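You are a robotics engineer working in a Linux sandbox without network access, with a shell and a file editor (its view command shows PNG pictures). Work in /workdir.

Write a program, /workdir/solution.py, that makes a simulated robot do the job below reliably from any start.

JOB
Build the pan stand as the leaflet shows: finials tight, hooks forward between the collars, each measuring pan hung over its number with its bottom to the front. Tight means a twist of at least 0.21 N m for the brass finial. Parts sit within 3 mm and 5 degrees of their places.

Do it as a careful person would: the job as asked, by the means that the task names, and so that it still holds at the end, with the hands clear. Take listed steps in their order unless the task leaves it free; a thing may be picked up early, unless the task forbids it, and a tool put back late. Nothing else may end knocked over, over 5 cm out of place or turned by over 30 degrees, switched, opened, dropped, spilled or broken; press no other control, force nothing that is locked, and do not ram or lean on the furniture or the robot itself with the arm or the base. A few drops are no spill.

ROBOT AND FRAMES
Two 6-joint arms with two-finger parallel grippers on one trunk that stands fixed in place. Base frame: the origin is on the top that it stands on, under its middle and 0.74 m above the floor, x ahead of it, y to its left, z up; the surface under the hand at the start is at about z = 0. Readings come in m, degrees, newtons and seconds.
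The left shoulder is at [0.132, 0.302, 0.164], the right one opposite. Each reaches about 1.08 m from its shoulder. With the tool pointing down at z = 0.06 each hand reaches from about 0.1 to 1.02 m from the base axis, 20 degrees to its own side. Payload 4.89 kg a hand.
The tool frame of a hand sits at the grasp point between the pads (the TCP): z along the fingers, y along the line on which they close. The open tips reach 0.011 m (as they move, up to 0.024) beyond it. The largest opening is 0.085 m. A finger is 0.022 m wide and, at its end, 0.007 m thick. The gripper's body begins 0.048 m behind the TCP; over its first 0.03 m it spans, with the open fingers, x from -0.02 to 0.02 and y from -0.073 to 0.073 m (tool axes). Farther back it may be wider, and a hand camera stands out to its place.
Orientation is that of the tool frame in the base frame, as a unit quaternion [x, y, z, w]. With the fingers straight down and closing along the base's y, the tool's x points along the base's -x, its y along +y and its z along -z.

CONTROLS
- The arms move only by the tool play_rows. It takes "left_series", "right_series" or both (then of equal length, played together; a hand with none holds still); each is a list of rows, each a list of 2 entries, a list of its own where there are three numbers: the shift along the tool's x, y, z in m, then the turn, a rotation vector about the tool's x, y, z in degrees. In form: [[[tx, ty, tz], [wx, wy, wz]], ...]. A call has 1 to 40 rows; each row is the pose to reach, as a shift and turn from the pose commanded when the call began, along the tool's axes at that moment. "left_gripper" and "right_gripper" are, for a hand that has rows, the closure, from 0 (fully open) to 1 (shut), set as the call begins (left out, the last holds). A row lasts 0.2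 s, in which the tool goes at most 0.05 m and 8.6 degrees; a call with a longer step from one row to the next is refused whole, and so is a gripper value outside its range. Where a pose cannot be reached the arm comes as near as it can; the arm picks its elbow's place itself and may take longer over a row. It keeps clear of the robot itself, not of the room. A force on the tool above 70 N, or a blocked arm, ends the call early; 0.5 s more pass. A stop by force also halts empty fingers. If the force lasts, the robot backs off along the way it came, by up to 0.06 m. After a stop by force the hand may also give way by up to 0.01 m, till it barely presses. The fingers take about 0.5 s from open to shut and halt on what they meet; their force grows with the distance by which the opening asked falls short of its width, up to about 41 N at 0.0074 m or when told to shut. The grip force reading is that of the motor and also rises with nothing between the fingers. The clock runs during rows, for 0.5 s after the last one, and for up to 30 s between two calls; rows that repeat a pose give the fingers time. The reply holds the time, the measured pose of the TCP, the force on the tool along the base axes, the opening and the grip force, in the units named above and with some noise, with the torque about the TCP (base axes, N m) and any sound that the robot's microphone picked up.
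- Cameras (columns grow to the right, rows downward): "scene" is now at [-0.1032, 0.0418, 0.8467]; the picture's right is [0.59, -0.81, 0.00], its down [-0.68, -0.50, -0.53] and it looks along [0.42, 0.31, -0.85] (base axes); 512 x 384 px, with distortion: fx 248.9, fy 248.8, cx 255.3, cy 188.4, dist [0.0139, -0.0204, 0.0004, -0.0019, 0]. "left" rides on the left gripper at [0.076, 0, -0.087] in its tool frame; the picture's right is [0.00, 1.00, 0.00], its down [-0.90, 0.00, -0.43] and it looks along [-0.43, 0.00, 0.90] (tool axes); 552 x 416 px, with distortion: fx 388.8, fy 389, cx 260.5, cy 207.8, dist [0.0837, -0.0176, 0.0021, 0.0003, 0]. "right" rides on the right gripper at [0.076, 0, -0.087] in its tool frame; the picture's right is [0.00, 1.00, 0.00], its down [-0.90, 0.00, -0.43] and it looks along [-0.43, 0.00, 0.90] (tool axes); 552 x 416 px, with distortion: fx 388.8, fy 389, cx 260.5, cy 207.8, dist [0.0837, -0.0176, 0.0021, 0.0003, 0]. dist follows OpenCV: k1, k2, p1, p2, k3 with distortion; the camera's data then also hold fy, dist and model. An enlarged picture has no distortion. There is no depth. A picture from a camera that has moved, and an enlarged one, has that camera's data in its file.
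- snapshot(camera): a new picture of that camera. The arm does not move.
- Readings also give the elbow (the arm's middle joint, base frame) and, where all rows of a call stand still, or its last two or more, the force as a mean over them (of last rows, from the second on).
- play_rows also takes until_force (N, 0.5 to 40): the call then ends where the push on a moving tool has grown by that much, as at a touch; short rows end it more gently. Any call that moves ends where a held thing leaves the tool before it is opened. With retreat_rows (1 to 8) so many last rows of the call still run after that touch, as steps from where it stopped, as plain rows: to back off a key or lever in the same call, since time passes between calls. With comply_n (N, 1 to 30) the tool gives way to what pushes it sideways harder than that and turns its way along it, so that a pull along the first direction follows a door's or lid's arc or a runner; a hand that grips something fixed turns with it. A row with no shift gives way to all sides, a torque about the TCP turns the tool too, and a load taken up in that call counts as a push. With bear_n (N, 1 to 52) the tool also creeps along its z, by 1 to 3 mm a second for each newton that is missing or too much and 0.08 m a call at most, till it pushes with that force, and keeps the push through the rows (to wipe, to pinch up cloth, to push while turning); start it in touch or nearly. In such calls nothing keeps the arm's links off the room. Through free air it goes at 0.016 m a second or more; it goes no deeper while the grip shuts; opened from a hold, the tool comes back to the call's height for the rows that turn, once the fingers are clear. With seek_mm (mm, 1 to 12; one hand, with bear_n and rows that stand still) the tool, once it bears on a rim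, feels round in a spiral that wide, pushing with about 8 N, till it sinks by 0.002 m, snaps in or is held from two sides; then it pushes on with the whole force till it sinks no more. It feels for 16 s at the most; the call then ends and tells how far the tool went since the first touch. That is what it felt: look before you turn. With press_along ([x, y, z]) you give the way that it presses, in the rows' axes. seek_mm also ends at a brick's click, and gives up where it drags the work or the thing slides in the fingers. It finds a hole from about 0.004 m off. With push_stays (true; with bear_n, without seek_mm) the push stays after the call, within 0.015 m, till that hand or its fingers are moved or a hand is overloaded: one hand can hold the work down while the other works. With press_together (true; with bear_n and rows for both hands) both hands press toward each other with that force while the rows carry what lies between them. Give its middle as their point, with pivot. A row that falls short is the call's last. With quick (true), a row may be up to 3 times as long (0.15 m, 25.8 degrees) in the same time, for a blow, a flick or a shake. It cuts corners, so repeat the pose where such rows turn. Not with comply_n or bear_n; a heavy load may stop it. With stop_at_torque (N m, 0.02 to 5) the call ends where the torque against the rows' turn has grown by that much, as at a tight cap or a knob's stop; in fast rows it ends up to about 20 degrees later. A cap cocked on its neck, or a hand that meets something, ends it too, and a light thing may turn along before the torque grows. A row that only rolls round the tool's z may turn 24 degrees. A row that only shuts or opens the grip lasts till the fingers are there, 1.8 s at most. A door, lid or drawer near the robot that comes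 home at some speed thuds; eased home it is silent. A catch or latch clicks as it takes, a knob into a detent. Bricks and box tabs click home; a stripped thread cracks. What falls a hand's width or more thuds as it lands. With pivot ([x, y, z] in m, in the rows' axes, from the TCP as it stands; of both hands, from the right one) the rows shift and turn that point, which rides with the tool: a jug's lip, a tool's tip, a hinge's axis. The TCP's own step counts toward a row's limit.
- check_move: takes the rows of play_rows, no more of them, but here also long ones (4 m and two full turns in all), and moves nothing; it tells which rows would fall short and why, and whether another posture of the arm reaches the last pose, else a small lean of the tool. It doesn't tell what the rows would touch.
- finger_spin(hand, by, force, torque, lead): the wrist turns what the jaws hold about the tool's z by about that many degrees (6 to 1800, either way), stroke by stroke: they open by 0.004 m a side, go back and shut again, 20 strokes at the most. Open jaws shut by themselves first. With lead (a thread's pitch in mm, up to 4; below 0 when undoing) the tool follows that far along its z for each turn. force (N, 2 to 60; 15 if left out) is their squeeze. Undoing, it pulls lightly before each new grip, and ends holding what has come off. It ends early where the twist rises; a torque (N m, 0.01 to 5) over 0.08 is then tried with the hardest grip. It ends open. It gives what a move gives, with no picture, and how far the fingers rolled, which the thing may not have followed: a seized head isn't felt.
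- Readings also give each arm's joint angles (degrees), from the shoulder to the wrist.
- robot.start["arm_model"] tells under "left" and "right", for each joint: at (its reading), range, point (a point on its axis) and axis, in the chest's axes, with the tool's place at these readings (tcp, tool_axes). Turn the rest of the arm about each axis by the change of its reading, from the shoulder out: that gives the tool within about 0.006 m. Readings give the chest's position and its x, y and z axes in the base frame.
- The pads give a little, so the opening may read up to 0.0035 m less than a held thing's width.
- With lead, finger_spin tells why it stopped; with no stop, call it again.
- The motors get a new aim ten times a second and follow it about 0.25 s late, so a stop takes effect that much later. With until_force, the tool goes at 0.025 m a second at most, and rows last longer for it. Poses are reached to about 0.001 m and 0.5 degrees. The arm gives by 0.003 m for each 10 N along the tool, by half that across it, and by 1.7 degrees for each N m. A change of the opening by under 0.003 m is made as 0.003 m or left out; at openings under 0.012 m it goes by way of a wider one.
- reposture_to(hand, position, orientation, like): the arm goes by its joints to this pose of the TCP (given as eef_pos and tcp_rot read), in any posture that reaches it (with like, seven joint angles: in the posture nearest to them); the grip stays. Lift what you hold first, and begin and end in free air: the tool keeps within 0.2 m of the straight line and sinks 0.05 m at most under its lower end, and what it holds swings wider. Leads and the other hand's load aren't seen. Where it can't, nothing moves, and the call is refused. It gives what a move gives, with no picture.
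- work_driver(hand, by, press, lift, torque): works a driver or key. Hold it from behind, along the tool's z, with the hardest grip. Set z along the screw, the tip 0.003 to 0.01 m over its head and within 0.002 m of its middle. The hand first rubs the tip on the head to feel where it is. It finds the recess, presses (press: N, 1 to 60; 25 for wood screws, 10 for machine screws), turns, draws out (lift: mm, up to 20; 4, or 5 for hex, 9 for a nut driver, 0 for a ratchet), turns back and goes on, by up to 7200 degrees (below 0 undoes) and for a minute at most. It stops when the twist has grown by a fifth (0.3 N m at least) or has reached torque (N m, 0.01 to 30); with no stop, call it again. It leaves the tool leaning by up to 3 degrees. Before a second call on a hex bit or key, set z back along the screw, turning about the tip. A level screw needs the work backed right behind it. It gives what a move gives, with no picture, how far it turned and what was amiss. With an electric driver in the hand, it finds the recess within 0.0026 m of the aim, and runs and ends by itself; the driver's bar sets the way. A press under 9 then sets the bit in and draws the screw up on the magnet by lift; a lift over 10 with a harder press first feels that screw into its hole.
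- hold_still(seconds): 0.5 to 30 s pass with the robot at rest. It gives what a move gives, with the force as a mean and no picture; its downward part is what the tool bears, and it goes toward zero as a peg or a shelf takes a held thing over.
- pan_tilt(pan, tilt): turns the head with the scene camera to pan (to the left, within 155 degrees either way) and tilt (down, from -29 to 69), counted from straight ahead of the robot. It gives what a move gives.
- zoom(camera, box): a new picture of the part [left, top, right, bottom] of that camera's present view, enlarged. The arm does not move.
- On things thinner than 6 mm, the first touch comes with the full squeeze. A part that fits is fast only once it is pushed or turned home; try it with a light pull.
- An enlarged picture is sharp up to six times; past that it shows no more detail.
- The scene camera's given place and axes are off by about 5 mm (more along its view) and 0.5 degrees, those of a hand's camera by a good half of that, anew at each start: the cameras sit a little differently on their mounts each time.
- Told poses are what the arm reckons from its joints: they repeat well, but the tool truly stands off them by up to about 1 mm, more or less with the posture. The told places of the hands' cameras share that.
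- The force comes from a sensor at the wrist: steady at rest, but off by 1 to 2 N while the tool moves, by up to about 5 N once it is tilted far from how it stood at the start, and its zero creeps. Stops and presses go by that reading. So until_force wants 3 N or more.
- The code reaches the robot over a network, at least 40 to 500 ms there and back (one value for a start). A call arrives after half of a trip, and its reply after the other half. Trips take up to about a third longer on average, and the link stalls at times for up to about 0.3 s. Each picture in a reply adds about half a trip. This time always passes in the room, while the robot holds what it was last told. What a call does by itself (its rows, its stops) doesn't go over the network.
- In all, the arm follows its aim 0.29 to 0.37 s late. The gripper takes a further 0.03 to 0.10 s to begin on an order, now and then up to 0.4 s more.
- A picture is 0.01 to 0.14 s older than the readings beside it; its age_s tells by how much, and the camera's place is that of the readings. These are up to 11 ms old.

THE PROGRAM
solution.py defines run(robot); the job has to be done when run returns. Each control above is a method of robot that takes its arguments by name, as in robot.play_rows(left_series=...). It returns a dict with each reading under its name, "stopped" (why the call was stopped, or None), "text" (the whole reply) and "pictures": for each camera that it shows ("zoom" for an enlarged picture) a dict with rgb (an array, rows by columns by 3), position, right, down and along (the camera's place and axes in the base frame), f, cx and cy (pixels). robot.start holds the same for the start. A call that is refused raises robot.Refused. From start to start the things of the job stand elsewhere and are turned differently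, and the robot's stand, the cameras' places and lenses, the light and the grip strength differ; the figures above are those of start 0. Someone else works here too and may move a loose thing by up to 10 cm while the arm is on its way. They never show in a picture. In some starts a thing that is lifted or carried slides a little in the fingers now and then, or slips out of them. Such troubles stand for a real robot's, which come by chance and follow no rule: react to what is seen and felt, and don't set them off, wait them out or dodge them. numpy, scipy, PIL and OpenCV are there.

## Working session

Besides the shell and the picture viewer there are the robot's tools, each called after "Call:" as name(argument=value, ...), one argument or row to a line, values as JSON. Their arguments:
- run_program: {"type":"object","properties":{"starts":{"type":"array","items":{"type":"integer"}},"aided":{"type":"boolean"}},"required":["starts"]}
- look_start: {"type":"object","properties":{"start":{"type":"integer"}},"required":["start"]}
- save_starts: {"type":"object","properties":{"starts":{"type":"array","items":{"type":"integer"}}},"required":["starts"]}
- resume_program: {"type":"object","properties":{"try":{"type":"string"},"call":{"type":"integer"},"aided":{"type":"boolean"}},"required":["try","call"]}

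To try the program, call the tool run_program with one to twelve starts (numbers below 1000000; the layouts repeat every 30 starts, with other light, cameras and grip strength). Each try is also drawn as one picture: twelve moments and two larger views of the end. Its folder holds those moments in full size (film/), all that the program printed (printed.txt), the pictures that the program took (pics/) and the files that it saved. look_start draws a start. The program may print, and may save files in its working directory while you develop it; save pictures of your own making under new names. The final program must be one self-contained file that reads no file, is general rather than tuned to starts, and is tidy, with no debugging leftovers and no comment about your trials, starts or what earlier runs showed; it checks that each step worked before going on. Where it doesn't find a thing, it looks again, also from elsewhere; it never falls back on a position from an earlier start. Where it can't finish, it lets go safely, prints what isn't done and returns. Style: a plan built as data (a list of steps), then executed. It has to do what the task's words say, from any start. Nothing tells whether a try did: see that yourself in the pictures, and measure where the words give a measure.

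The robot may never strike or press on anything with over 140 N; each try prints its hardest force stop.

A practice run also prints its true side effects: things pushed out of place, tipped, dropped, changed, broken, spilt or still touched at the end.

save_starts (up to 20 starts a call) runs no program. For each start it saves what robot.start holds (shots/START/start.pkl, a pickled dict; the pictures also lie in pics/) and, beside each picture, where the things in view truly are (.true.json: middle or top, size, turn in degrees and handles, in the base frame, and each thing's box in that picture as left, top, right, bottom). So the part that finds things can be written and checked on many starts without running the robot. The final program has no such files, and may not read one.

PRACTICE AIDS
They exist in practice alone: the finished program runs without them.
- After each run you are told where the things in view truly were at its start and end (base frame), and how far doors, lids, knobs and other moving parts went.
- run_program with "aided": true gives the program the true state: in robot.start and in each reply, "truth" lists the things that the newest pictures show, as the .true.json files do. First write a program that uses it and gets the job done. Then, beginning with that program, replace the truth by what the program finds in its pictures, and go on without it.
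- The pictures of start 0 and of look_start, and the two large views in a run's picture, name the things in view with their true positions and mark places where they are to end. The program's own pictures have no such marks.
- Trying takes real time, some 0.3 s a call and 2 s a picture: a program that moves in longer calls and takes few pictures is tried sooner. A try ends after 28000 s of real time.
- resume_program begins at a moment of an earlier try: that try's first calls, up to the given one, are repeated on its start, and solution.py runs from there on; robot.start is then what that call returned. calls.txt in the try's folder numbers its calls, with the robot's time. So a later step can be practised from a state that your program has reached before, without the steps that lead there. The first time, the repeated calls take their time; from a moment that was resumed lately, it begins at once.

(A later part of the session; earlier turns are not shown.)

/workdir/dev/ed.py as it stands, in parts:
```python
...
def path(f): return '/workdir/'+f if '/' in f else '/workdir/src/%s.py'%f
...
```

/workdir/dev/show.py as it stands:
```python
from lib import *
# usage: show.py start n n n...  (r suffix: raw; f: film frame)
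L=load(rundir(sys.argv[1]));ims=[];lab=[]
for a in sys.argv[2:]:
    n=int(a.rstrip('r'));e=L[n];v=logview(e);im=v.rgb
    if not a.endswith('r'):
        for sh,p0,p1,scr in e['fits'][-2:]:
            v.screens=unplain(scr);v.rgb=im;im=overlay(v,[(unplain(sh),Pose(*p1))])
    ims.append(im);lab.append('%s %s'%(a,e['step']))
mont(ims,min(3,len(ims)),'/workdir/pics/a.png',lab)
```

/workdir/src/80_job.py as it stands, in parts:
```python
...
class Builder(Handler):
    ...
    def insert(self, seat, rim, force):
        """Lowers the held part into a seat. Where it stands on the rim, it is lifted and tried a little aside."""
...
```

Call:
run_program(
  starts=[195,196,198,199,200,201,202,204,215,221,222,224],
)

```text
start 195: the program ran to its end; ended at 1249 s after 530 calls; force stops 0; side effects: none; picture: runs/047_start195/film.png
truly, at the start (base frame, m): limestone foot middle [0.267, 0.522, 0.024], turned 90.0 degrees; square brass post middle [0.28, 0.125, 0.123], turned 87.0 degrees; square brass post middle [0.285, 0.225, 0.123], turned 87.0 degrees; collared brass rail middle [0.459, 0.517, 0.025], turned 95.0 degrees; saddle hook middle [0.393, 0.097, 0.049], turned 87.0 degrees; saddle hook middle [0.396, 0.145, 0.049], turned 87.0 degrees; saddle hook middle [0.398, 0.193, 0.049], turned 87.0 degrees; saddle hook middle [0.401, 0.241, 0.049], turned 87.0 degrees; tiny measuring pan middle [0.302, 0.821, 0.024], turned -89.0 degrees; small measuring pan middle [0.459, 0.923, 0.026], turned -89.0 degrees; large measuring pan middle [0.46, 0.823, 0.029], turned -89.0 degrees; brass finial middle [0.451, 0.129, 0.027], turned 19.0 degrees; brass finial middle [0.464, 0.227, 0.027], turned 4.0 degrees; rail board middle [0.459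, 0.517, 0.009], turned 95.0 degrees; hook board middle [0.383, 0.17, 0.037], turned 87.0 degrees
truly, at the end (base frame, m): limestone foot middle [0.338, 0.528, 0.024], turned 95.0 degrees; square brass post middle [0.323, 0.687, 0.132], turned 94.0 degrees; square brass post middle [0.353, 0.368, 0.132], turned 94.0 degrees; collared brass rail middle [0.338, 0.528, 0.228], turned 95.0 degrees; saddle hook middle [0.341, 0.636, 0.211], turned 95.0 degrees; saddle hook middle [0.348, 0.564, 0.211], turned 95.0 degrees; saddle hook middle [0.355, 0.493, 0.211], turned 95.0 degrees; saddle hook middle [0.362, 0.422, 0.211], turned 95.0 degrees; tiny measuring pan middle [0.369, 0.423, 0.143], turned -85.0 degrees; small measuring pan middle [0.363, 0.494, 0.139], turned -84.0 degrees; medium measuring pan middle [0.356, 0.565, 0.136], turned -86.0 degrees; large measuring pan middle [0.35, 0.637, 0.133], turned -85.0 degrees; brass finial middle [0.323, 0.687, 0.25], turned -4.0 degrees; brass finial middle [0.353, 0.368, 0.25], turned -22.0 degrees; rail board middle [0.459, 0.517, 0.009], turned 95.0 degrees
80 ml pan | The pan stand is built.
END clock 1249 real 835 calls 530 pics 184

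start 196: the program ran to its end; ended at 1328 s after 498 calls; force stops 0; side effects: none; picture: runs/047_start196/film.png
truly, at the start (base frame, m): limestone foot middle [0.247, 0.568, 0.024], turned 90.0 degrees; square brass post middle [0.234, 0.185, 0.123], turned 87.0 degrees; square brass post middle [0.239, 0.285, 0.123], turned 87.0 degrees; collared brass rail middle [0.457, 0.572, 0.025], turned 85.0 degrees; saddle hook middle [0.347, 0.158, 0.049], turned 87.0 degrees; saddle hook middle [0.35, 0.206, 0.049], turned 87.0 degrees; saddle hook middle [0.354, 0.302, 0.049], turned 87.0 degrees; brass finial middle [0.429, 0.176, 0.027], turned 87.0 degrees; brass finial middle [0.433, 0.276, 0.027], turned 87.0 degrees; rail board middle [0.457, 0.572, 0.009], turned 85.0 degrees; hook board middle [0.336, 0.23, 0.037], turned 87.0 degrees
truly, at the end (base frame, m): limestone foot middle [0.302, 0.568, 0.024], turned 94.0 degrees; square brass post middle [0.29, 0.727, 0.132], turned 92.0 degrees; collared brass rail middle [0.302, 0.567, 0.228], turned 94.0 degrees; saddle hook middle [0.307, 0.675, 0.211], turned 94.0 degrees; saddle hook middle [0.313, 0.604, 0.211], turned 94.0 degrees; saddle hook middle [0.318, 0.532, 0.211], turned 94.0 degrees; tiny measuring pan middle [0.332, 0.46, 0.143], turned -85.0 degrees; small measuring pan middle [0.327, 0.533, 0.139], turned -85.0 degrees; medium measuring pan middle [0.321, 0.605, 0.136], turned -87.0 degrees; large measuring pan middle [0.316, 0.676, 0.133], turned -89.0 degrees; brass finial middle [0.29, 0.727, 0.25], turned 66.0 degrees; rail board middle [0.457, 0.572, 0.009], turned 85.0 degrees
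80 ml pan | The pan stand is built.
END clock 1328 real 853 calls 498 pics 171

start 198: the program ran to its end; ended at 1286 s after 544 calls; force stops 0; side effects: none; picture: runs/047_start198/film.png
truly, at the start (base frame, m): limestone foot middle [0.244, 0.57, 0.024], turned 92.0 degrees; square brass post middle [0.255, 0.192, 0.123], turned 82.0 degrees; square brass post middle [0.269, 0.29, 0.123], turned 82.0 degrees; collared brass rail middle [0.433, 0.626, 0.024], turned 122.0 degrees; saddle hook middle [0.365, 0.153, 0.049], turned 82.0 degrees; saddle hook middle [0.372, 0.201, 0.049], turned 82.0 degrees; saddle hook middle [0.379, 0.248, 0.049], turned 82.0 degrees; saddle hook middle [0.386, 0.296, 0.049], turned 82.0 degrees; tiny measuring pan middle [0.249, 0.873, 0.024], turned -90.0 degrees; small measuring pan middle [0.407, 0.973, 0.026], turned -90.0 degrees; medium measuring pan middle [0.249, 0.973, 0.028], turned -90.0 degrees; large measuring pan middle [0.407, 0.873, 0.029], turned -90.0 degrees; brass finial middle [0.43, 0.154, 0.027], turned 75.0 degrees; brass finial middle [0.45, 0.244, 0.027], turned 75.0 degrees; pan stand leaflet middle [-0.007, 0.981, 0.133], turned 89.0 degrees; pan board middle [0.326, 0.923, 0.006], turned 90.0 degrees
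truly, at the end (base frame, m): limestone foot middle [0.3, 0.567, 0.024], turned 95.0 degrees; square brass post middle [0.287, 0.726, 0.132], turned 93.0 degrees; collared brass rail middle [0.3, 0.566, 0.228], turned 95.0 degrees; saddle hook middle [0.304, 0.674, 0.211], turned 95.0 degrees; saddle hook middle [0.31, 0.603, 0.211], turned 95.0 degrees; saddle hook middle [0.316, 0.533, 0.211], turned 95.0 degrees; small measuring pan middle [0.325, 0.534, 0.139], turned -85.0 degrees; medium measuring pan middle [0.318, 0.604, 0.136], turned -85.0 degrees; large measuring pan middle [0.312, 0.675, 0.133], turned -84.0 degrees; brass finial middle [0.287, 0.726, 0.25], turned 44.0 degrees; rail board middle [0.416, 0.568, 0.009], turned 91.0 degrees
80 ml pan | The pan stand is built.
END clock 1286 real 855 calls 544 pics 186

start 199: the program ran to its end; ended at 2938 s after 923 calls; force stops 0; side effects: none; picture: runs/047_start199/film.png
truly, at the start (base frame, m): limestone foot middle [0.289, 0.414, 0.024], turned 82.0 degrees; square brass post middle [0.285, 0.035, 0.123], turned 90.0 degrees; square brass post middle [0.285, 0.135, 0.123], turned 90.0 degrees; collared brass rail middle [0.497, 0.412, 0.025], turned 84.0 degrees; saddle hook middle [0.399, 0.013, 0.049], turned 90.0 degrees; saddle hook middle [0.399, 0.061, 0.049], turned 90.0 degrees; saddle hook middle [0.399, 0.109, 0.049], turned 90.0 degrees; saddle hook middle [0.399, 0.157, 0.049], turned 90.0 degrees; tiny measuring pan middle [0.308, 0.696, 0.024], turned -85.0 degrees; small measuring pan middle [0.457, 0.809, 0.026], turned -85.0 degrees; medium measuring pan middle [0.299, 0.796, 0.028], turned -85.0 degrees; large measuring pan middle [0.465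, 0.709, 0.029], turned -85.0 degrees; brass finial middle [0.48, 0.035, 0.027], turned 90.0 degrees; brass finial middle [0.48, 0.135, 0.027], turned 90.0 degrees; hook board middle [0.385, 0.085, 0.037], turned 90.0 degrees; pan board middle [0.38, 0.752, 0.006], turned 95.0 degrees
truly, at the end (base frame, m): limestone foot middle [0.364, 0.413, 0.024], turned 86.0 degrees; square brass post middle [0.376, 0.573, 0.132], turned 84.0 degrees; square brass post middle [0.353, 0.254, 0.132], turned 84.0 degrees; collared brass rail middle [0.365, 0.414, 0.228], turned 86.0 degrees; saddle hook middle [0.381, 0.448, 0.211], turned 86.0 degrees; saddle hook middle [0.386, 0.52, 0.211], turned 86.0 degrees; saddle hook middle [0.376, 0.377, 0.211], turned 86.0 degrees; tiny measuring pan middle [0.379, 0.304, 0.143], turned -94.0 degrees; small measuring pan middle [0.384, 0.376, 0.139], turned -94.0 degrees; medium measuring pan middle [0.389, 0.447, 0.136], turned -94.0 degrees; large measuring pan middle [0.395, 0.519, 0.133], turned -94.0 degrees; brass finial middle [0.353, 0.254, 0.25], turned 60.0 degrees; rail board middle [0.516, 0.41, 0.009], turned 88.0 degrees
80 ml pan | The pan stand is built.
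END clock 2938 real 2156 calls 923 pics 284

start 200: the program ran to its end; ended at 1593 s after 632 calls; force stops 0; side effects: none; picture: runs/047_start200/film.png
truly, at the start (base frame, m): limestone foot middle [0.3, 0.564, 0.024], turned 84.0 degrees; square brass post middle [0.308, 0.162, 0.123], turned 93.0 degrees; square brass post middle [0.304, 0.262, 0.123], turned 92.0 degrees; collared brass rail middle [0.457, 0.6, 0.024], turned -86.0 degrees; saddle hook middle [0.423, 0.146, 0.049], turned 93.0 degrees; saddle hook middle [0.419, 0.242, 0.049], turned 93.0 degrees; saddle hook middle [0.416, 0.29, 0.049], turned 93.0 degrees; tiny measuring pan middle [0.298, 0.85, 0.024], turned -90.0 degrees; small measuring pan middle [0.456, 0.95, 0.026], turned -90.0 degrees; medium measuring pan middle [0.298, 0.95, 0.028], turned -90.0 degrees; large measuring pan middle [0.456, 0.85, 0.029], turned -90.0 degrees; brass finial middle [0.518, 0.166, 0.027], turned 167.0 degrees; brass finial middle [0.498, 0.272, 0.027], turned 93.0 degrees; pan board middle [0.375, 0.9, 0.006], turned 90.0 degrees; pan stand leaflet middle [0.072, 0.874, 0.133], turned 93.0 degrees; teal t-shirt middle [0.255, 1.198, 0.022], its own corners (two of the hem, then the upper outer ends) [[0.232, 1.249, 0.003], [0.261, 1.194, 0.002], [0.193, 1.166, 0.001], [0.37, 1.242, 0.001]], the middle of its top edge [0.29, 1.153, 0.002], 22% lying open
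truly, at the end (base frame, m): limestone foot middle [0.356, 0.578, 0.024], turned 85.0 degrees; square brass post middle [0.37, 0.737, 0.132], turned 84.0 degrees; collared brass rail middle [0.356, 0.578, 0.228], turned -95.0 degrees; saddle hook middle [0.379, 0.683, 0.211], turned 85.0 degrees; saddle hook middle [0.373, 0.612, 0.211], turned 85.0 degrees; saddle hook middle [0.366, 0.542, 0.211], turned 85.0 degrees; small measuring pan middle [0.375, 0.541, 0.139], turned -95.0 degrees; medium measuring pan middle [0.38, 0.611, 0.136], turned -95.0 degrees; large measuring pan middle [0.388, 0.684, 0.133], turned -95.0 degrees; brass finial middle [0.37, 0.737, 0.25], turned 145.0 degrees; rail board middle [0.476, 0.561, 0.009], turned 80.0 degrees
80 ml pan | The pan stand is built.
END clock 1593 real 1023 calls 632 pics 208

start 201: the program ran to its end; ended at 1209 s after 508 calls; force stops 0; side effects: none; picture: runs/047_start201/film.png
truly, at the start (base frame, m): limestone foot middle [0.292, 0.409, 0.024], turned 95.0 degrees; square brass post middle [0.304, 0.014, 0.123], turned 93.0 degrees; square brass post middle [0.298, 0.114, 0.123], turned 93.0 degrees; collared brass rail middle [0.471, 0.404, 0.023], turned -117.0 degrees; saddle hook middle [0.419, -0.001, 0.049], turned 93.0 degrees; saddle hook middle [0.416, 0.047, 0.049], turned 93.0 degrees; saddle hook middle [0.414, 0.095, 0.049], turned 93.0 degrees; saddle hook middle [0.411, 0.143, 0.049], turned 93.0 degrees; tiny measuring pan middle [0.299, 0.705, 0.024], turned -93.0 degrees; small measuring pan middle [0.462, 0.796, 0.026], turned -93.0 degrees; medium measuring pan middle [0.304, 0.805, 0.028], turned -93.0 degrees; large measuring pan middle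 [0.457, 0.697, 0.029], turned -93.0 degrees; brass finial middle [0.499, 0.026, 0.027], turned 93.0 degrees; brass finial middle [0.492, 0.126, 0.027], turned 93.0 degrees; hook board middle [0.401, 0.07, 0.037], turned 93.0 degrees; rail board middle [0.494, 0.417, 0.009], turned 81.0 degrees
truly, at the end (base frame, m): limestone foot middle [0.349, 0.415, 0.024], turned 93.0 degrees; square brass post middle [0.34, 0.574, 0.132], turned 91.0 degrees; square brass post middle [0.357, 0.255, 0.132], turned 91.0 degrees; collared brass rail middle [0.349, 0.415, 0.228], turned -87.0 degrees; saddle hook middle [0.356, 0.524, 0.211], turned 93.0 degrees; saddle hook middle [0.36, 0.451, 0.211], turned 93.0 degrees; saddle hook middle [0.364, 0.379, 0.211], turned 93.0 degrees; saddle hook middle [0.368, 0.308, 0.211], turned 93.0 degrees; tiny measuring pan middle [0.377, 0.308, 0.143], turned -87.0 degrees; small measuring pan middle [0.372, 0.379, 0.139], turned -87.0 degrees; medium measuring pan middle [0.368, 0.451, 0.136], turned -87.0 degrees; large measuring pan middle [0.364, 0.524, 0.133], turned -87.0 degrees; brass finial middle [0.357, 0.255, 0.25], turned 66.0 degrees; rail board middle [0.494, 0.417, 0.009], turned 81.0 degrees
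80 ml pan | The pan stand is built.
END clock 1209 real 824 calls 508 pics 184

start 202: the program ran to its end; ended at 1819 s after 743 calls; force stops 0; side effects: none; picture: runs/047_start202/film.png
truly, at the start (base frame, m): limestone foot middle [0.251, 0.568, 0.024], turned 82.0 degrees; square brass post middle [0.233, 0.173, 0.123], turned 88.0 degrees; square brass post middle [0.237, 0.273, 0.123], turned 88.0 degrees; collared brass rail middle [0.423, 0.631, 0.025], turned 75.0 degrees; saddle hook middle [0.346, 0.147, 0.049], turned 88.0 degrees; saddle hook middle [0.348, 0.195, 0.049], turned 88.0 degrees; saddle hook middle [0.35, 0.243, 0.049], turned 88.0 degrees; saddle hook middle [0.352, 0.291, 0.049], turned 88.0 degrees; tiny measuring pan middle [0.248, 0.85, 0.024], turned -90.0 degrees; medium measuring pan middle [0.248, 0.95, 0.028], turned -90.0 degrees; large measuring pan middle [0.406, 0.85, 0.029], turned -90.0 degrees; brass finial middle [0.438, 0.184, 0.027], turned -92.0 degrees; brass finial middle [0.432, 0.266, 0.027], turned 88.0 degrees; rail board middle [0.434, 0.567, 0.009], turned 90.0 degrees; hook board middle [0.335, 0.219, 0.037], turned 88.0 degrees
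truly, at the end (base frame, m): limestone foot middle [0.308, 0.572, 0.024], turned 92.0 degrees; square brass post middle [0.303, 0.731, 0.132], turned 90.0 degrees; collared brass rail middle [0.308, 0.572, 0.228], turned 92.0 degrees; saddle hook middle [0.318, 0.68, 0.211], turned 92.0 degrees; saddle hook middle [0.321, 0.61, 0.211], turned 92.0 degrees; saddle hook middle [0.323, 0.536, 0.211], turned 92.0 degrees; small measuring pan middle [0.332, 0.537, 0.139], turned -88.0 degrees; medium measuring pan middle [0.33, 0.61, 0.136], turned -88.0 degrees; large measuring pan middle [0.326, 0.681, 0.133], turned -88.0 degrees; brass finial middle [0.303, 0.732, 0.25], turned -136.0 degrees; rail board middle [0.434, 0.567, 0.009], turned 90.0 degrees
80 ml pan | The pan stand is built.
END clock 1819 real 1351 calls 743 pics 244

start 204: the program ran to its end; ended at 1341 s after 522 calls; force stops 0; side effects: none; picture: runs/047_start204/film.png
truly, at the start (base frame, m): limestone foot middle [0.258, 0.375, 0.024], turned 88.0 degrees; square brass post middle [0.239, -0.023, 0.123], turned 91.0 degrees; square brass post middle [0.237, 0.077, 0.123], turned 91.0 degrees; collared brass rail middle [0.445, 0.363, 0.025], turned 93.0 degrees; saddle hook middle [0.353, -0.044, 0.049], turned 91.0 degrees; saddle hook middle [0.353, 0.004, 0.049], turned 91.0 degrees; saddle hook middle [0.352, 0.052, 0.049], turned 91.0 degrees; saddle hook middle [0.352, 0.1, 0.049], turned 91.0 degrees; small measuring pan middle [0.407, 0.77, 0.026], turned -90.0 degrees; large measuring pan middle [0.406, 0.67, 0.029], turned -90.0 degrees; brass finial middle [0.434, -0.021, 0.027], turned 91.0 degrees; brass finial middle [0.432, 0.079, 0.027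], turned 91.0 degrees; hook board middle [0.338, 0.028, 0.037], turned 91.0 degrees; pan board middle [0.325, 0.72, 0.006], turned 90.0 degrees; rail board middle [0.445, 0.363, 0.009], turned 93.0 degrees
truly, at the end (base frame, m): limestone foot middle [0.308, 0.374, 0.024], turned 88.0 degrees; square brass post middle [0.312, 0.534, 0.132], turned 87.0 degrees; square brass post middle [0.303, 0.214, 0.132], turned 87.0 degrees; collared brass rail middle [0.308, 0.374, 0.228], turned 89.0 degrees; saddle hook middle [0.324, 0.482, 0.211], turned 89.0 degrees; saddle hook middle [0.322, 0.411, 0.211], turned 89.0 degrees; saddle hook middle [0.32, 0.338, 0.211], turned 89.0 degrees; tiny measuring pan middle [0.326, 0.265, 0.143], turned -92.0 degrees; small measuring pan middle [0.329, 0.338, 0.139], turned -91.0 degrees; medium measuring pan middle [0.331, 0.411, 0.136], turned -91.0 degrees; large measuring pan middle [0.333, 0.482, 0.133], turned -91.0 degrees; rail board middle [0.445, 0.363, 0.009], turned 93.0 degrees
80 ml pan | The pan stand is built.
END clock 1341 real 900 calls 522 pics 186

start 215: the program ran to its end; ended at 1364 s after 552 calls; force stops 0; side effects: none; picture: runs/047_start215/film.png
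truly, at the start (base frame, m): limestone foot middle [0.286, 0.417, 0.024], turned 94.0 degrees; square brass post middle [0.297, 0.023, 0.123], turned 95.0 degrees; square brass post middle [0.289, 0.122, 0.123], turned 95.0 degrees; collared brass rail middle [0.418, 0.451, 0.009], turned 90.0 degrees; saddle hook middle [0.409, 0.058, 0.049], turned 95.0 degrees; saddle hook middle [0.405, 0.106, 0.049], turned 95.0 degrees; large measuring pan middle [0.456, 0.7, 0.029], turned -90.0 degrees; brass finial middle [0.492, 0.039, 0.027], turned 95.0 degrees; brass finial middle [0.483, 0.138, 0.027], turned 95.0 degrees; rail board middle [0.47, 0.42, 0.009], turned 90.0 degrees; hook board middle [0.393, 0.081, 0.037], turned 95.0 degrees; pan board middle [0.375, 0.75, 0.006], turned 90.0 degrees
truly, at the end (base frame, m): limestone foot middle [0.341, 0.417, 0.024], turned 95.0 degrees; square brass post middle [0.326, 0.576, 0.132], turned 94.0 degrees; square brass post middle [0.356, 0.257, 0.132], turned 94.0 degrees; collared brass rail middle [0.341, 0.417, 0.228], turned 95.0 degrees; saddle hook middle [0.345, 0.526, 0.211], turned 95.0 degrees; saddle hook middle [0.351, 0.454, 0.211], turned 95.0 degrees; saddle hook middle [0.358, 0.383, 0.211], turned 95.0 degrees; saddle hook middle [0.365, 0.31, 0.211], turned 95.0 degrees; tiny measuring pan middle [0.373, 0.311, 0.143], turned -85.0 degrees; small measuring pan middle [0.366, 0.384, 0.139], turned -85.0 degrees; medium measuring pan middle [0.36, 0.455, 0.136], turned -85.0 degrees; large measuring pan middle [0.352, 0.527, 0.133], turned -84.0 degrees; brass finial middle [0.356, 0.257, 0.25], turned 71.0 degrees; rail board middle [0.47, 0.42, 0.009], turned 90.0 degrees
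80 ml pan | The pan stand is built.
END clock 1364 real 915 calls 552 pics 192

start 221: the program ran to its end; ended at 1193 s after 510 calls; force stops 0; side effects: none; picture: runs/047_start221/film.png
truly, at the start (base frame, m): square brass post middle [0.228, 0.18, 0.123], turned 85.0 degrees; square brass post middle [0.237, 0.28, 0.123], turned 85.0 degrees; collared brass rail middle [0.454, 0.574, 0.02], turned 66.0 degrees; saddle hook middle [0.341, 0.149, 0.049], turned 85.0 degrees; saddle hook middle [0.345, 0.196, 0.049], turned 85.0 degrees; saddle hook middle [0.349, 0.244, 0.049], turned 85.0 degrees; saddle hook middle [0.353, 0.292, 0.049], turned 85.0 degrees; small measuring pan middle [0.413, 0.954, 0.026], turned -93.0 degrees; large measuring pan middle [0.408, 0.854, 0.029], turned -93.0 degrees; brass finial middle [0.423, 0.164, 0.027], turned 85.0 degrees; brass finial middle [0.431, 0.263, 0.027], turned 85.0 degrees; rail board middle [0.42, 0.57, 0.009], turned 90.0 degrees; hook board middle [0.332, 0.222, 0.037], turned 85.0 degrees
truly, at the end (base frame, m): limestone foot middle [0.286, 0.55, 0.024], turned 100.0 degrees; square brass post middle [0.258, 0.707, 0.132], turned 99.0 degrees; square brass post middle [0.313, 0.392, 0.132], turned 98.0 degrees; collared brass rail middle [0.286, 0.549, 0.228], turned 100.0 degrees; saddle hook middle [0.281, 0.659, 0.211], turned 100.0 degrees; saddle hook middle [0.293, 0.587, 0.211], turned 100.0 degrees; saddle hook middle [0.305, 0.517, 0.211], turned 100.0 degrees; tiny measuring pan middle [0.326, 0.447, 0.143], turned -80.0 degrees; small measuring pan middle [0.313, 0.518, 0.139], turned -80.0 degrees; medium measuring pan middle [0.301, 0.588, 0.136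], turned -80.0 degrees; large measuring pan middle [0.288, 0.66, 0.133], turned -80.0 degrees; brass finial middle [0.258, 0.708, 0.25], turned 59.0 degrees; rail board middle [0.42, 0.57, 0.009], turned 90.0 degrees
80 ml pan | The pan stand is built.
END clock 1193 real 816 calls 510 pics 179

start 222: the program ran to its end; ended at 1338 s after 560 calls; force stops 0; side effects: none; picture: runs/047_start222/film.png
truly, at the start (base frame, m): limestone foot middle [0.288, 0.514, 0.024], turned 91.0 degrees; square brass post middle [0.293, 0.133, 0.123], turned 88.0 degrees; square brass post middle [0.297, 0.233, 0.123], turned 88.0 degrees; collared brass rail middle [0.456, 0.572, 0.025], turned 71.0 degrees; saddle hook middle [0.407, 0.106, 0.049], turned 88.0 degrees; saddle hook middle [0.411, 0.202, 0.049], turned 88.0 degrees; saddle hook middle [0.413, 0.25, 0.049], turned 88.0 degrees; tiny measuring pan middle [0.298, 0.792, 0.024], turned -89.0 degrees; small measuring pan middle [0.455, 0.894, 0.026], turned -89.0 degrees; large measuring pan middle [0.456, 0.794, 0.029], turned -89.0 degrees; brass finial middle [0.488, 0.125, 0.027], turned 88.0 degrees; brass finial middle [0.492, 0.225, 0.027], turned 88.0 degrees; rail board middle [0.471, 0.517, 0.009], turned 85.0 degrees; hook board middle [0.395, 0.179, 0.037], turned 88.0 degrees; pan board middle [0.374, 0.843, 0.006], turned 91.0 degrees
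truly, at the end (base frame, m): limestone foot middle [0.344, 0.532, 0.024], turned 92.0 degrees; square brass post middle [0.338, 0.692, 0.132], turned 91.0 degrees; square brass post middle [0.351, 0.371, 0.132], turned 91.0 degrees; collared brass rail middle [0.344, 0.531, 0.228], turned 92.0 degrees; saddle hook middle [0.353, 0.639, 0.211], turned 92.0 degrees; saddle hook middle [0.356, 0.568, 0.211], turned 92.0 degrees; saddle hook middle [0.359, 0.496, 0.211], turned 92.0 degrees; tiny measuring pan middle [0.371, 0.423, 0.143], turned -88.0 degrees; small measuring pan middle [0.368, 0.496, 0.139], turned -88.0 degrees; medium measuring pan middle [0.365, 0.568, 0.136], turned -87.0 degrees; large measuring pan middle [0.361, 0.639, 0.132], turned -88.0 degrees; brass finial middle [0.339, 0.692, 0.25], turned 61.0 degrees; rail board middle [0.471, 0.517, 0.009], turned 85.0 degrees; pan board middle [0.374, 0.843, 0.006], turned 91.0 degrees
80 ml pan | The pan stand is built.
END clock 1338 real 891 calls 560 pics 197

start 224: the program ran to its end; ended at 1289 s after 536 calls; force stops 0; side effects: none; picture: runs/047_start224/film.png
truly, at the start (base frame, m): limestone foot middle [0.273, 0.463, 0.024], turned 85.0 degrees; square brass post middle [0.297, 0.071, 0.123], turned 93.0 degrees; square brass post middle [0.291, 0.171, 0.123], turned 93.0 degrees; collared brass rail middle [0.47, 0.433, 0.025], turned 60.0 degrees; saddle hook middle [0.412, 0.055, 0.049], turned 93.0 degrees; saddle hook middle [0.409, 0.103, 0.049], turned 93.0 degrees; saddle hook middle [0.407, 0.151, 0.049], turned 93.0 degrees; saddle hook middle [0.404, 0.199, 0.049], turned 93.0 degrees; tiny measuring pan middle [0.305, 0.752, 0.024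], turned -86.0 degrees; small measuring pan middle [0.455, 0.864, 0.026], turned -86.0 degrees; large measuring pan middle [0.462, 0.764, 0.029], turned -86.0 degrees; brass finial middle [0.491, 0.081, 0.027], turned 93.0 degrees; brass finial middle [0.486, 0.181, 0.027], turned 93.0 degrees; rail board middle [0.465, 0.473, 0.009], turned 83.0 degrees; hook board middle [0.394, 0.126, 0.037], turned 93.0 degrees; pan board middle [0.377, 0.808, 0.006], turned 94.0 degrees
truly, at the end (base frame, m): limestone foot middle [0.359, 0.463, 0.024], turned 88.0 degrees; square brass post middle [0.366, 0.623, 0.132], turned 86.0 degrees; square brass post middle [0.353, 0.303, 0.132], turned 86.0 degrees; collared brass rail middle [0.36, 0.463, 0.228], turned 88.0 degrees; saddle hook middle [0.378, 0.57, 0.211], turned 88.0 degrees; saddle hook middle [0.375, 0.498, 0.211], turned 88.0 degrees; saddle hook middle [0.372, 0.426, 0.211], turned 88.0 degrees; tiny measuring pan middle [0.377, 0.353, 0.143], turned -93.0 degrees; small measuring pan middle [0.38, 0.426, 0.139], turned -93.0 degrees; medium measuring pan middle [0.383, 0.497, 0.136], turned -92.0 degrees; large measuring pan middle [0.386, 0.57, 0.133], turned -92.0 degrees; brass finial middle [0.366, 0.623, 0.25], turned 68.0 degrees; brass finial middle [0.353, 0.304, 0.25], turned 70.0 degrees; rail board middle [0.475, 0.474, 0.009], turned 86.0 degrees
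80 ml pan | The pan stand is built.
END clock 1289 real 862 calls 536 pics 189
```

```bash
cd /workdir; ls runs/047_start198/film; python3 - <<'E'
import glob,sys
sys.path.insert(0,'dev')
from PIL import Image
ims=[]
for d in sorted(glob.glob('runs/047_start*')):
    im=Image.open(d+'/film.png');w,h=im.size
    ims.append(im.crop((w//2+50,600,w-50,h)).resize((450,333)))
M=Image.new('RGB',(450*4,333*3))
for k,im in enumerate(ims): M.paste(im,(450*(k%4),333*(k//4)))
M.save('pics/a.png')
E
```

```text
00_0s.png
01_59s.png
02_92s.png
03_138s.png
04_172s.png
05_244s.png
06_309s.png
07_429s.png
08_628s.png
09_964s.png
10_1128s.png
11_1286s.png
```

View /workdir/pics/a.png

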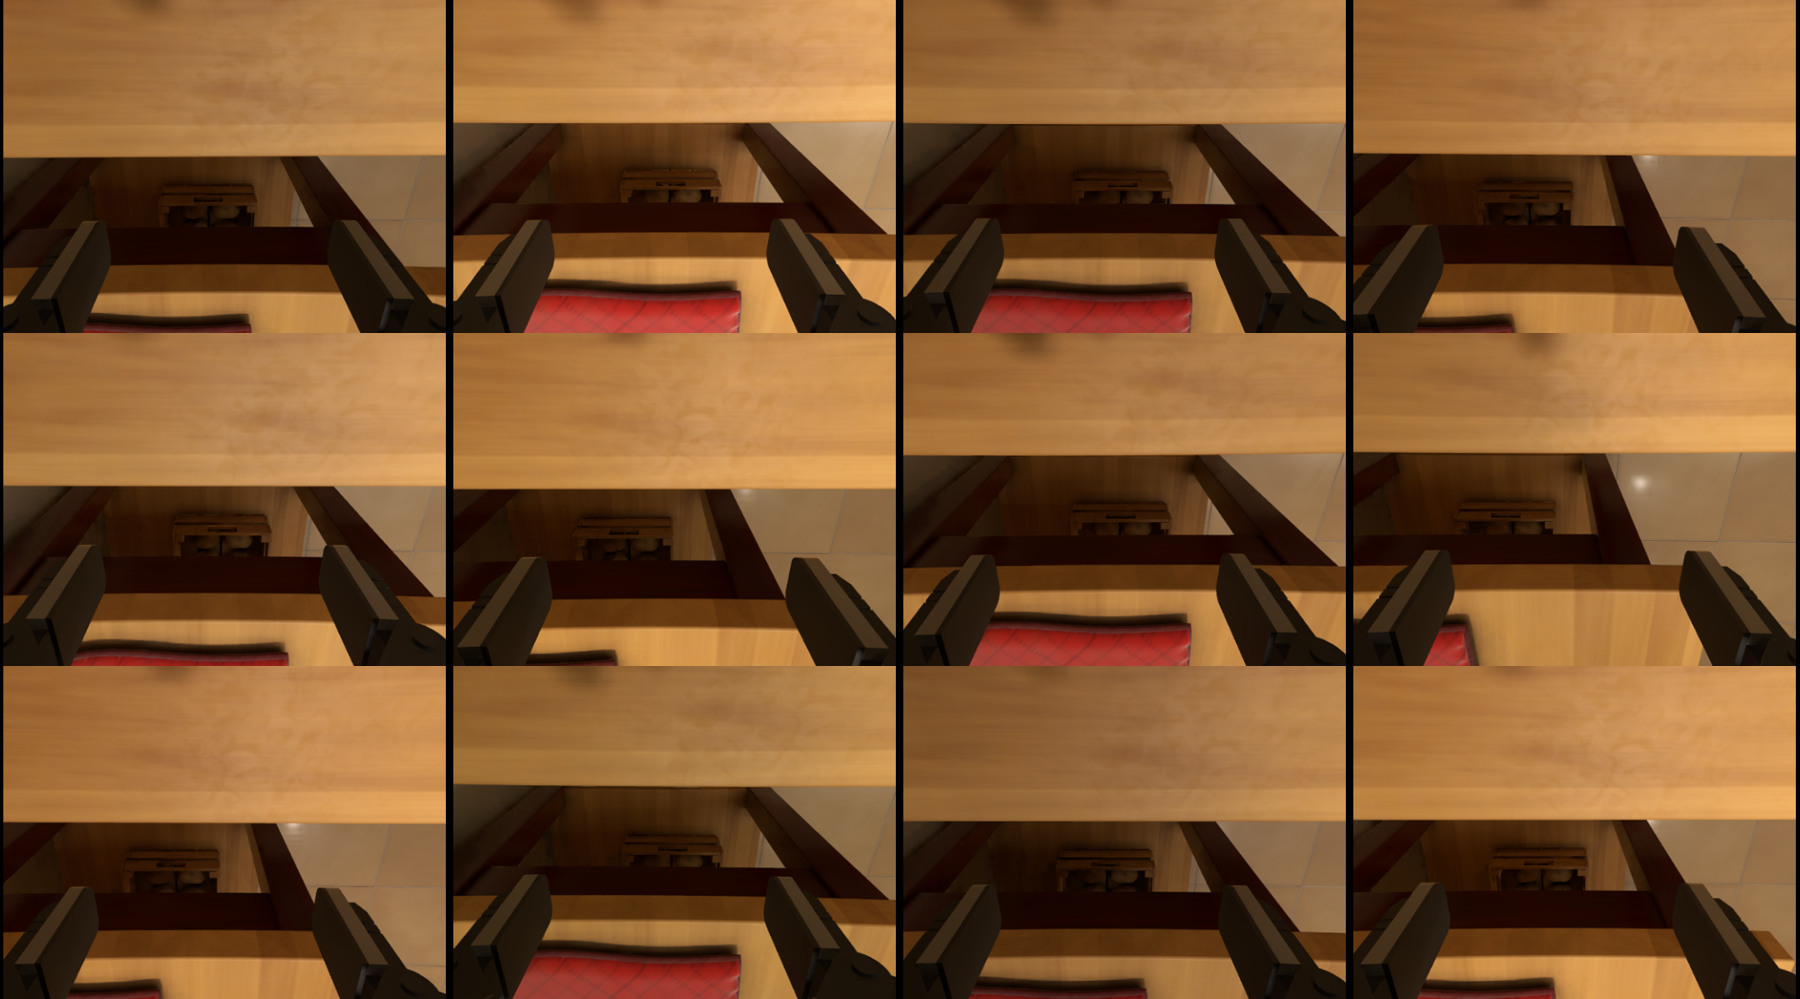

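```bash
cd /workdir; for d in runs/047_start*; do echo "# $d"; grep -v "^ \|^==" $d/notes.txt | cut -c1-110 | uniq -c; done; grep "^== \|SLIP\|move \|sweep\|study\|^[a-z0-9]" runs/047_start199/notes.txt | sed -n '/== 13/,$p' | cut -c1-175 | head -70
```

```text
# runs/047_start195
      1 80 ml pan: the 80 ml pan is not where it was
      1 The pan stand is built.
# runs/047_start196
      1 The pan stand is built.
# runs/047_start198
      1 The pan stand is built.
# runs/047_start199
      1 hook 2: what was held has slipped out of the fingers
      1 hook 3: what was held has slipped out of the fingers
      1 hook 3: the fingers did not get round the hook 2
      1 hook 4: the fingers did not get round the hook 2
      1 hook 4: there is no room to take the hook 2
      1 The pan stand is built.
# runs/047_start200
      1 finial 2: what was held has slipped out of the fingers
      1 The pan stand is built.
# runs/047_start201
      1 The pan stand is built.
# runs/047_start202
      2 finial 1: what was held has slipped out of the fingers
      2 hook 3: what was held has slipped out of the fingers
      1 The pan stand is built.
# runs/047_start204
      1 25 ml pan: the 25 ml pan is not where it was
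      1 The pan stand is built.
# runs/047_start215
      1 The pan stand is built.
# runs/047_start221
      1 The pan stand is built.
# runs/047_start222
      1 25 ml pan: the 25 ml pan is not where it was
      1 The pan stand is built.
# runs/047_start224
      1 The pan stand is built.
== 13 rail #129 t=279
== 14 looking round #172 t=351
== 15 finial 1 #186 t=373
== 16 finial 2 #214 t=589
== 17 looking round #242 t=793
== 18 hook 1 #258 t=820
== 19 hook 2 #282 t=861
hook 2: what was held has slipped out of the fingers
   SLIP hook 3 hand [420.5 378.  236.3] mm [ 86.74 -34.9  179.84] deg part [421.  385.6 221.5] mm [-3.35 -0.13 -0.1 ] deg from [385.3 108.9  75. ] mm [ 0.12  0.54 -0.04] deg
== 19 hook 2 #293 t=887
   study hook 3 [314. 392.  29.] [113, 114, 115] 0.51 [336.1 390.6  30.7] mm [ 177.16   80.75 -179.43] deg up [-0.99 -0.   -0.16] mid [310. 392.  23.] 
   move left hook 3 [336.1 390.6  30.7] mm [ 177.16   80.75 -179.43] deg tool [342.9 390.2  45.1] mm [ 176.47  -55.   -179.84] deg to [491.6  40.5  55. ] mm [74.94 34.86 44.35
   study hook 3 [475.  45.  34.] [117, 118, 119] 0.54 [510.2  42.7  20.7] mm [126.06  51.95 179.14] deg up [-0.79  0.01 -0.62] mid [494.  64.  26.] 
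   move left hook 3 [510.2  42.7  20.7] mm [126.06  51.95 179.14] deg tool [506.5  68.9  37. ] mm [-134.81  -54.56  169.73] deg to [ 480.1 -117.3    6.9] mm [90.  0. 90.] deg 
   study hook 3 [ 456. -105.    7.] [121, 122, 123] 0.69 [ 480.8 -117.8    6.9] mm [89.22  0.36 91.84] deg up [-0.01  1.   -0.03] mid [ 457. -105.    8.] 
   move left hook 3 [ 480.8 -117.8    6.9] mm [89.22  0.36 91.84] deg tool [ 492.5 -117.9   23.1] mm [ 178.7   -55.   -179.37] deg to [385.2 108.8  75. ] mm [-179.94    0.    
== 20 hook 3 #395 t=1144
hook 3: what was held has slipped out of the fingers
   SLIP hook 2 hand [517.4 403.7 129.4] mm [ 89.34 -33.46 179.94] deg part [517.5 411.  114.4] mm [-0.69 -0.05 -1.54] deg from [385.5  61.1  75. ] mm [-0.42  0.35 -0.06] deg
== 20 hook 3 #405 t=1172
   study hook 2 [432. 335.  15.] [141, 142, 143] 0.66 [447.3 355.9   6.6] mm [-50.69  -0.14 -90.36] deg up [ 0.   -1.   -0.01] mid [436. 331.   7.] 
   move right hook 2 [447.3 355.9   6.6] mm [-50.69  -0.14 -90.36] deg tool [440.9 323.5  26.3] mm [ -11.93   20.18 -171.03] deg to [499.4  57.   18.8] mm [-90.   0. -90.] deg
   study hook 2 [436. 331.   7.] [144, 145, 146] 0.64 [453.8 379.2   7.2] mm [-54.22   0.35 -90.73] deg up [-0.01 -1.   -0.01] mid [441. 355.   7.] 
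   move right hook 2 [453.8 379.2   7.2] mm [-54.22   0.35 -90.73] deg tool [440.3 356.8  25.7] mm [   3.39   20.2  -171.08] deg to [499.4  57.   18.8] mm [-90.   0. -90.] deg
   study hook 2 [441. 355.   7.] [147, 148, 149] 0.39 [472.8 365.9   6.7] mm [-85.61   0.17 -92.53] deg up [-0.   -1.   -0.04] mid [450. 352.   8.] 
   study hook 2 [473. 374.  24.] [156, 157, 158] 0.67 [473.  366.    7.4] mm [-84.63  -0.47 -90.16] deg up [ 0.01 -1.   -0.  ] mid [450. 352.   8.] 
   sweep left hook 2 [473.  366.    7.4] mm [-84.63  -0.47 -90.16] deg tool [469.7 342.9  28.7] mm [-85.31 -16.67 148.77] deg by [0.    0.043 0.   ]
   study hook 2 [450. 352.   8.] [160, 161, 162] 0.70 [472.9 366.    6.5] mm [-85.74  -0.31 -92.3 ] deg up [ 0.01 -1.   -0.04] mid [450. 352.   8.] 
   sweep left hook 2 [472.9 366.    6.5] mm [-85.74  -0.31 -92.3 ] deg tool [469.6 346.   28.7] mm [  94.69   16.67 -148.77] deg by [0.    0.043 0.   ]
   study hook 2 [450. 352.   8.] [164, 165, 166] 0.70 [473.2 366.2   6.6] mm [-84.37   0.45 -90.91] deg up [-0.01 -1.   -0.02] mid [450. 352.   7.] 
   sweep left hook 2 [473.2 366.2   6.6] mm [-84.37   0.45 -90.91] deg tool [469.9 398.1  28.7] mm [  94.69   16.67 -148.77] deg by [ 0.    -0.023  0.   ]
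   study hook 2 [450. 352.   7.] [168, 169, 170] 0.72 [472.9 365.7   7.1] mm [-85.98  -0.33 -91.75] deg up [ 0.01 -1.   -0.03] mid [450. 352.   8.] 
   sweep left hook 2 [472.9 365.7   7.1] mm [-85.98  -0.33 -91.75] deg tool [466.1 339.3  27.8] mm [-90.   0. 160.] deg by [0.    0.033 0.   ]
   study hook 2 [450. 352.   8.] [172, 173, 174] 0.70 [472.8 365.8   7. ] mm [-85.96  -0.1  -92.15] deg up [ 0.   -1.   -0.04] mid [450. 352.   8.] 
   sweep left hook 2 [472.8 365.8   7. ] mm [-85.96  -0.1  -92.15] deg tool [466.1 339.3  27.8] mm [  90.    0. -160.] deg by [0.    0.033 0.   ]
   study hook 2 [450. 352.   8.] [176, 177, 178] 0.70 [473.  365.7   7.4] mm [-85.66  -0.42 -91.54] deg up [ 0.01 -1.   -0.03] mid [450. 352.   8.] 
hook 3: the fingers did not get round the hook 2
== 20 hook 3 #545 t=1727
== 21 hook 4 #570 t=1776
   sweep left hook 2 [473.  365.7   7.4] mm [-85.66  -0.42 -91.54] deg tool [469.7 342.7  28.7] mm [-85.31 -16.67 148.77] deg by [0.    0.043 0.   ]
   study hook 2 [450. 352.   8.] [188, 189, 190] 0.70 [472.9 365.8   6.8] mm [-86.27  -0.12 -91.78] deg up [ 0.   -1.   -0.03] mid [450. 352.   8.] 
   sweep left hook 2 [472.9 365.8   6.8] mm [-86.27  -0.12 -91.78] deg tool [469.6 345.8  28.7] mm [  94.69   16.67 -148.77] deg by [0.    0.043 0.   ]
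   study hook 2 [450. 352.   8.] [192, 193, 194] 0.72 [472.8 366.    6.6] mm [-86.01   0.09 -91.6 ] deg up [-0.   -1.   -0.03] mid [450. 352.   7.] 
   sweep left hook 2 [472.8 366.    6.6] mm [-86.01   0.09 -91.6 ] deg tool [466.1 339.6  27.8] mm [-90.   0. 160.] deg by [0.    0.033 0.   ]
   study hook 2 [450. 352.   7.] [196, 197, 198] 0.72 [472.9 365.9   7.1] mm [-86.09  -0.3  -91.44] deg up [ 0.01 -1.   -0.03] mid [450. 352.   8.] 
   sweep left hook 2 [472.9 365.9   7.1] mm [-86.09  -0.3  -91.44] deg tool [466.2 339.4  27.8] mm [  90.    0. -160.] deg by [0.    0.033 0.   ]
   study hook 2 [450. 352.   8.] [200, 201, 202] 0.71 [473.  365.9   6.9] mm [-86.19  -0.11 -91.78] deg up [ 0.   -1.   -0.03] mid [450. 352.   8.] 
   sweep left hook 2 [473.  365.9   6.9] mm [-86.19  -0.11 -91.78] deg tool [471.4 391.5  27.1] mm [  90.    0. -145.] deg by [ 0.    -0.023  0.   ]
   study hook 2 [450. 352.   8.] [204, 205, 206] 0.71 [472.8 365.8   6.8] mm [-85.99   0.58 -91.68] deg up [-0.01 -1.   -0.03] mid [450. 352.   7.] 
   sweep left hook 2 [472.8 365.8   6.8] mm [-85.99   0.58 -91.68] deg tool [469.5 397.8  28.7] mm [  94.69   16.67 -148.77] deg by [ 0.    -0.023  0.   ]
   study hook 2 [449. 329.   8.] [208, 209, 210] 0.65 [473.2 346.    6.8] mm [-98.9   -0.11 -91.88] deg up [ 0.   -1.   -0.03] mid [448. 338.   8.] 
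   move right hook 2 [473.2 346.    6.8] mm [-98.9   -0.11 -91.88] deg tool [463.  338.6  29. ] mm [  -8.9    -0.   -158.11] deg to [499.4  57.   18.8] mm [-90.   0. -90.] deg
   study hook 2 [448. 338.   8.] [211, 212, 213] 0.64 [470.1 365.3   6.9] mm [-86.6   -0.03 -92.07] deg up [ 0.   -1.   -0.04] mid [447. 352.   8.] 
hook 4: the fingers did not get round the hook 2
== 21 hook 4 #669 t=2201
   sweep left hook 2 [470.1 365.3   6.9] mm [-86.6   -0.03 -92.07] deg tool [464.9 382.8  28.7] mm [  84.82  -29.78 -160.7 ] deg by [ 0.    -0.023  0.   ]
   study hook 2 [447. 329.   8.] [215, 216, 217] 0.67 [472.  345.9   6.8] mm [-94.77   0.26 -92.06] deg up [-0.   -1.   -0.04] mid [447. 336.   8.] 
   sweep right hook 2 [472.  345.9   6.8] mm [-94.77   0.26 -92.06] deg tool [464.4 366.   28.7] mm [  88.43  -17.23 -169.69] deg by [ 0.    -0.043  0.   ]
   study hook 2 [447. 293.   8.] [218, 219, 220] 0.64 [470.7 297.6   7.3] mm [-138.21    1.46  -89.31] deg up [-0.03 -1.    0.01] mid [446. 308.   7.] 
hook 4: there is no room to take the hook 2
== 21 hook 4 #706 t=2435
   study hook 2 [457. 307.  16.] [227, 228, 229] 0.70 [470.7 297.8   7.4] mm [-137.1    -0.31  -89.86] deg up [ 0.01 -1.    0.  ] mid [445. 307.   7.] 
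   move right hook 2 [470.7 297.8   7.4] mm [-137.1    -0.31  -89.86] deg tool [466.3 303.   26. ] mm [-11.41  11.   179.66] deg to [480.1 -93.1   6.9] mm [-90.   0. -90.] deg
   study hook 2 [ 456. -105.    7.] [230, 231, 232] 0.68 [480.  -93.2   7.1] mm [-84.09   0.09 -91.73] deg up [-0.   -1.   -0.03] mid [ 457. -108.    8.] 
   move left hook 2 [480.  -93.2   7.1] mm [-84.09   0.09 -91.73] deg tool [488.2 -92.3  26.4] mm [   6.     44.   -179.88] deg to [385.3  60.8  75. ] mm [0.06 0.   0.  ] deg 
== 22 finding the pans #795 t=2684
== 23 looking round #795 t=2684
== 24 25 ml pan #810 t=2708
== 25 40 ml pan #839 t=2770
== 26 60 ml pan #867 t=2826
```

```bash
cd /workdir; sed -n '/== 20 hook 3 #405/,/== 20 hook 3 #545/p' runs/047_start199/notes.txt | grep -v "refit\|change" | cut -c1-170 | head -40; cd dev; python3 show.py 047_start199 156 159r 163r 167r 171r 175r
```

```text
== 20 hook 3 #405 t=1172
   study hook 2 [432. 335.  15.] [141, 142, 143] 0.66 [447.3 355.9   6.6] mm [-50.69  -0.14 -90.36] deg up [ 0.   -1.   -0.01] mid [436. 331.   7.] 
   move right hook 2 [447.3 355.9   6.6] mm [-50.69  -0.14 -90.36] deg tool [440.9 323.5  26.3] mm [ -11.93   20.18 -171.03] deg to [499.4  57.   18.8] mm [-90.   0. -90.
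   study hook 2 [436. 331.   7.] [144, 145, 146] 0.64 [453.8 379.2   7.2] mm [-54.22   0.35 -90.73] deg up [-0.01 -1.   -0.01] mid [441. 355.   7.] 
   move right hook 2 [453.8 379.2   7.2] mm [-54.22   0.35 -90.73] deg tool [440.3 356.8  25.7] mm [   3.39   20.2  -171.08] deg to [499.4  57.   18.8] mm [-90.   0. -90.
   study hook 2 [441. 355.   7.] [147, 148, 149] 0.39 [472.8 365.9   6.7] mm [-85.61   0.17 -92.53] deg up [-0.   -1.   -0.04] mid [450. 352.   8.] 
   study hook 2 [473. 374.  24.] [156, 157, 158] 0.67 [473.  366.    7.4] mm [-84.63  -0.47 -90.16] deg up [ 0.01 -1.   -0.  ] mid [450. 352.   8.] 
   sweep left hook 2 [473.  366.    7.4] mm [-84.63  -0.47 -90.16] deg tool [469.7 342.9  28.7] mm [-85.31 -16.67 148.77] deg by [0.    0.043 0.   ]
   #489 play_rows | stopped in row 6 (left hand): touch
   study hook 2 [450. 352.   8.] [160, 161, 162] 0.70 [472.9 366.    6.5] mm [-85.74  -0.31 -92.3 ] deg up [ 0.01 -1.   -0.04] mid [450. 352.   8.] 
   sweep left hook 2 [472.9 366.    6.5] mm [-85.74  -0.31 -92.3 ] deg tool [469.6 346.   28.7] mm [  94.69   16.67 -148.77] deg by [0.    0.043 0.   ]
   #501 play_rows | stopped in row 6 (left hand): touch
   study hook 2 [450. 352.   8.] [164, 165, 166] 0.70 [473.2 366.2   6.6] mm [-84.37   0.45 -90.91] deg up [-0.01 -1.   -0.02] mid [450. 352.   7.] 
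   sweep left hook 2 [473.2 366.2   6.6] mm [-84.37   0.45 -90.91] deg tool [469.9 398.1  28.7] mm [  94.69   16.67 -148.77] deg by [ 0.    -0.023  0.   ]
   #513 play_rows | stopped in row 7 (left hand): touch
   study hook 2 [450. 352.   7.] [168, 169, 170] 0.72 [472.9 365.7   7.1] mm [-85.98  -0.33 -91.75] deg up [ 0.01 -1.   -0.03] mid [450. 352.   8.] 
   sweep left hook 2 [472.9 365.7   7.1] mm [-85.98  -0.33 -91.75] deg tool [466.1 339.3  27.8] mm [-90.   0. 160.] deg by [0.    0.033 0.   ]
   #525 play_rows | stopped in row 7 (left hand): touch
   study hook 2 [450. 352.   8.] [172, 173, 174] 0.70 [472.8 365.8   7. ] mm [-85.96  -0.1  -92.15] deg up [ 0.   -1.   -0.04] mid [450. 352.   8.] 
   sweep left hook 2 [472.8 365.8   7. ] mm [-85.96  -0.1  -92.15] deg tool [466.1 339.3  27.8] mm [  90.    0. -160.] deg by [0.    0.033 0.   ]
   #537 play_rows | stopped in row 7 (left hand): touch
   study hook 2 [450. 352.   8.] [176, 177, 178] 0.70 [473.  365.7   7.4] mm [-85.66  -0.42 -91.54] deg up [ 0.01 -1.   -0.03] mid [450. 352.   8.] 
hook 3: the fingers did not get round the hook 2
== 20 hook 3 #545 t=1727
```

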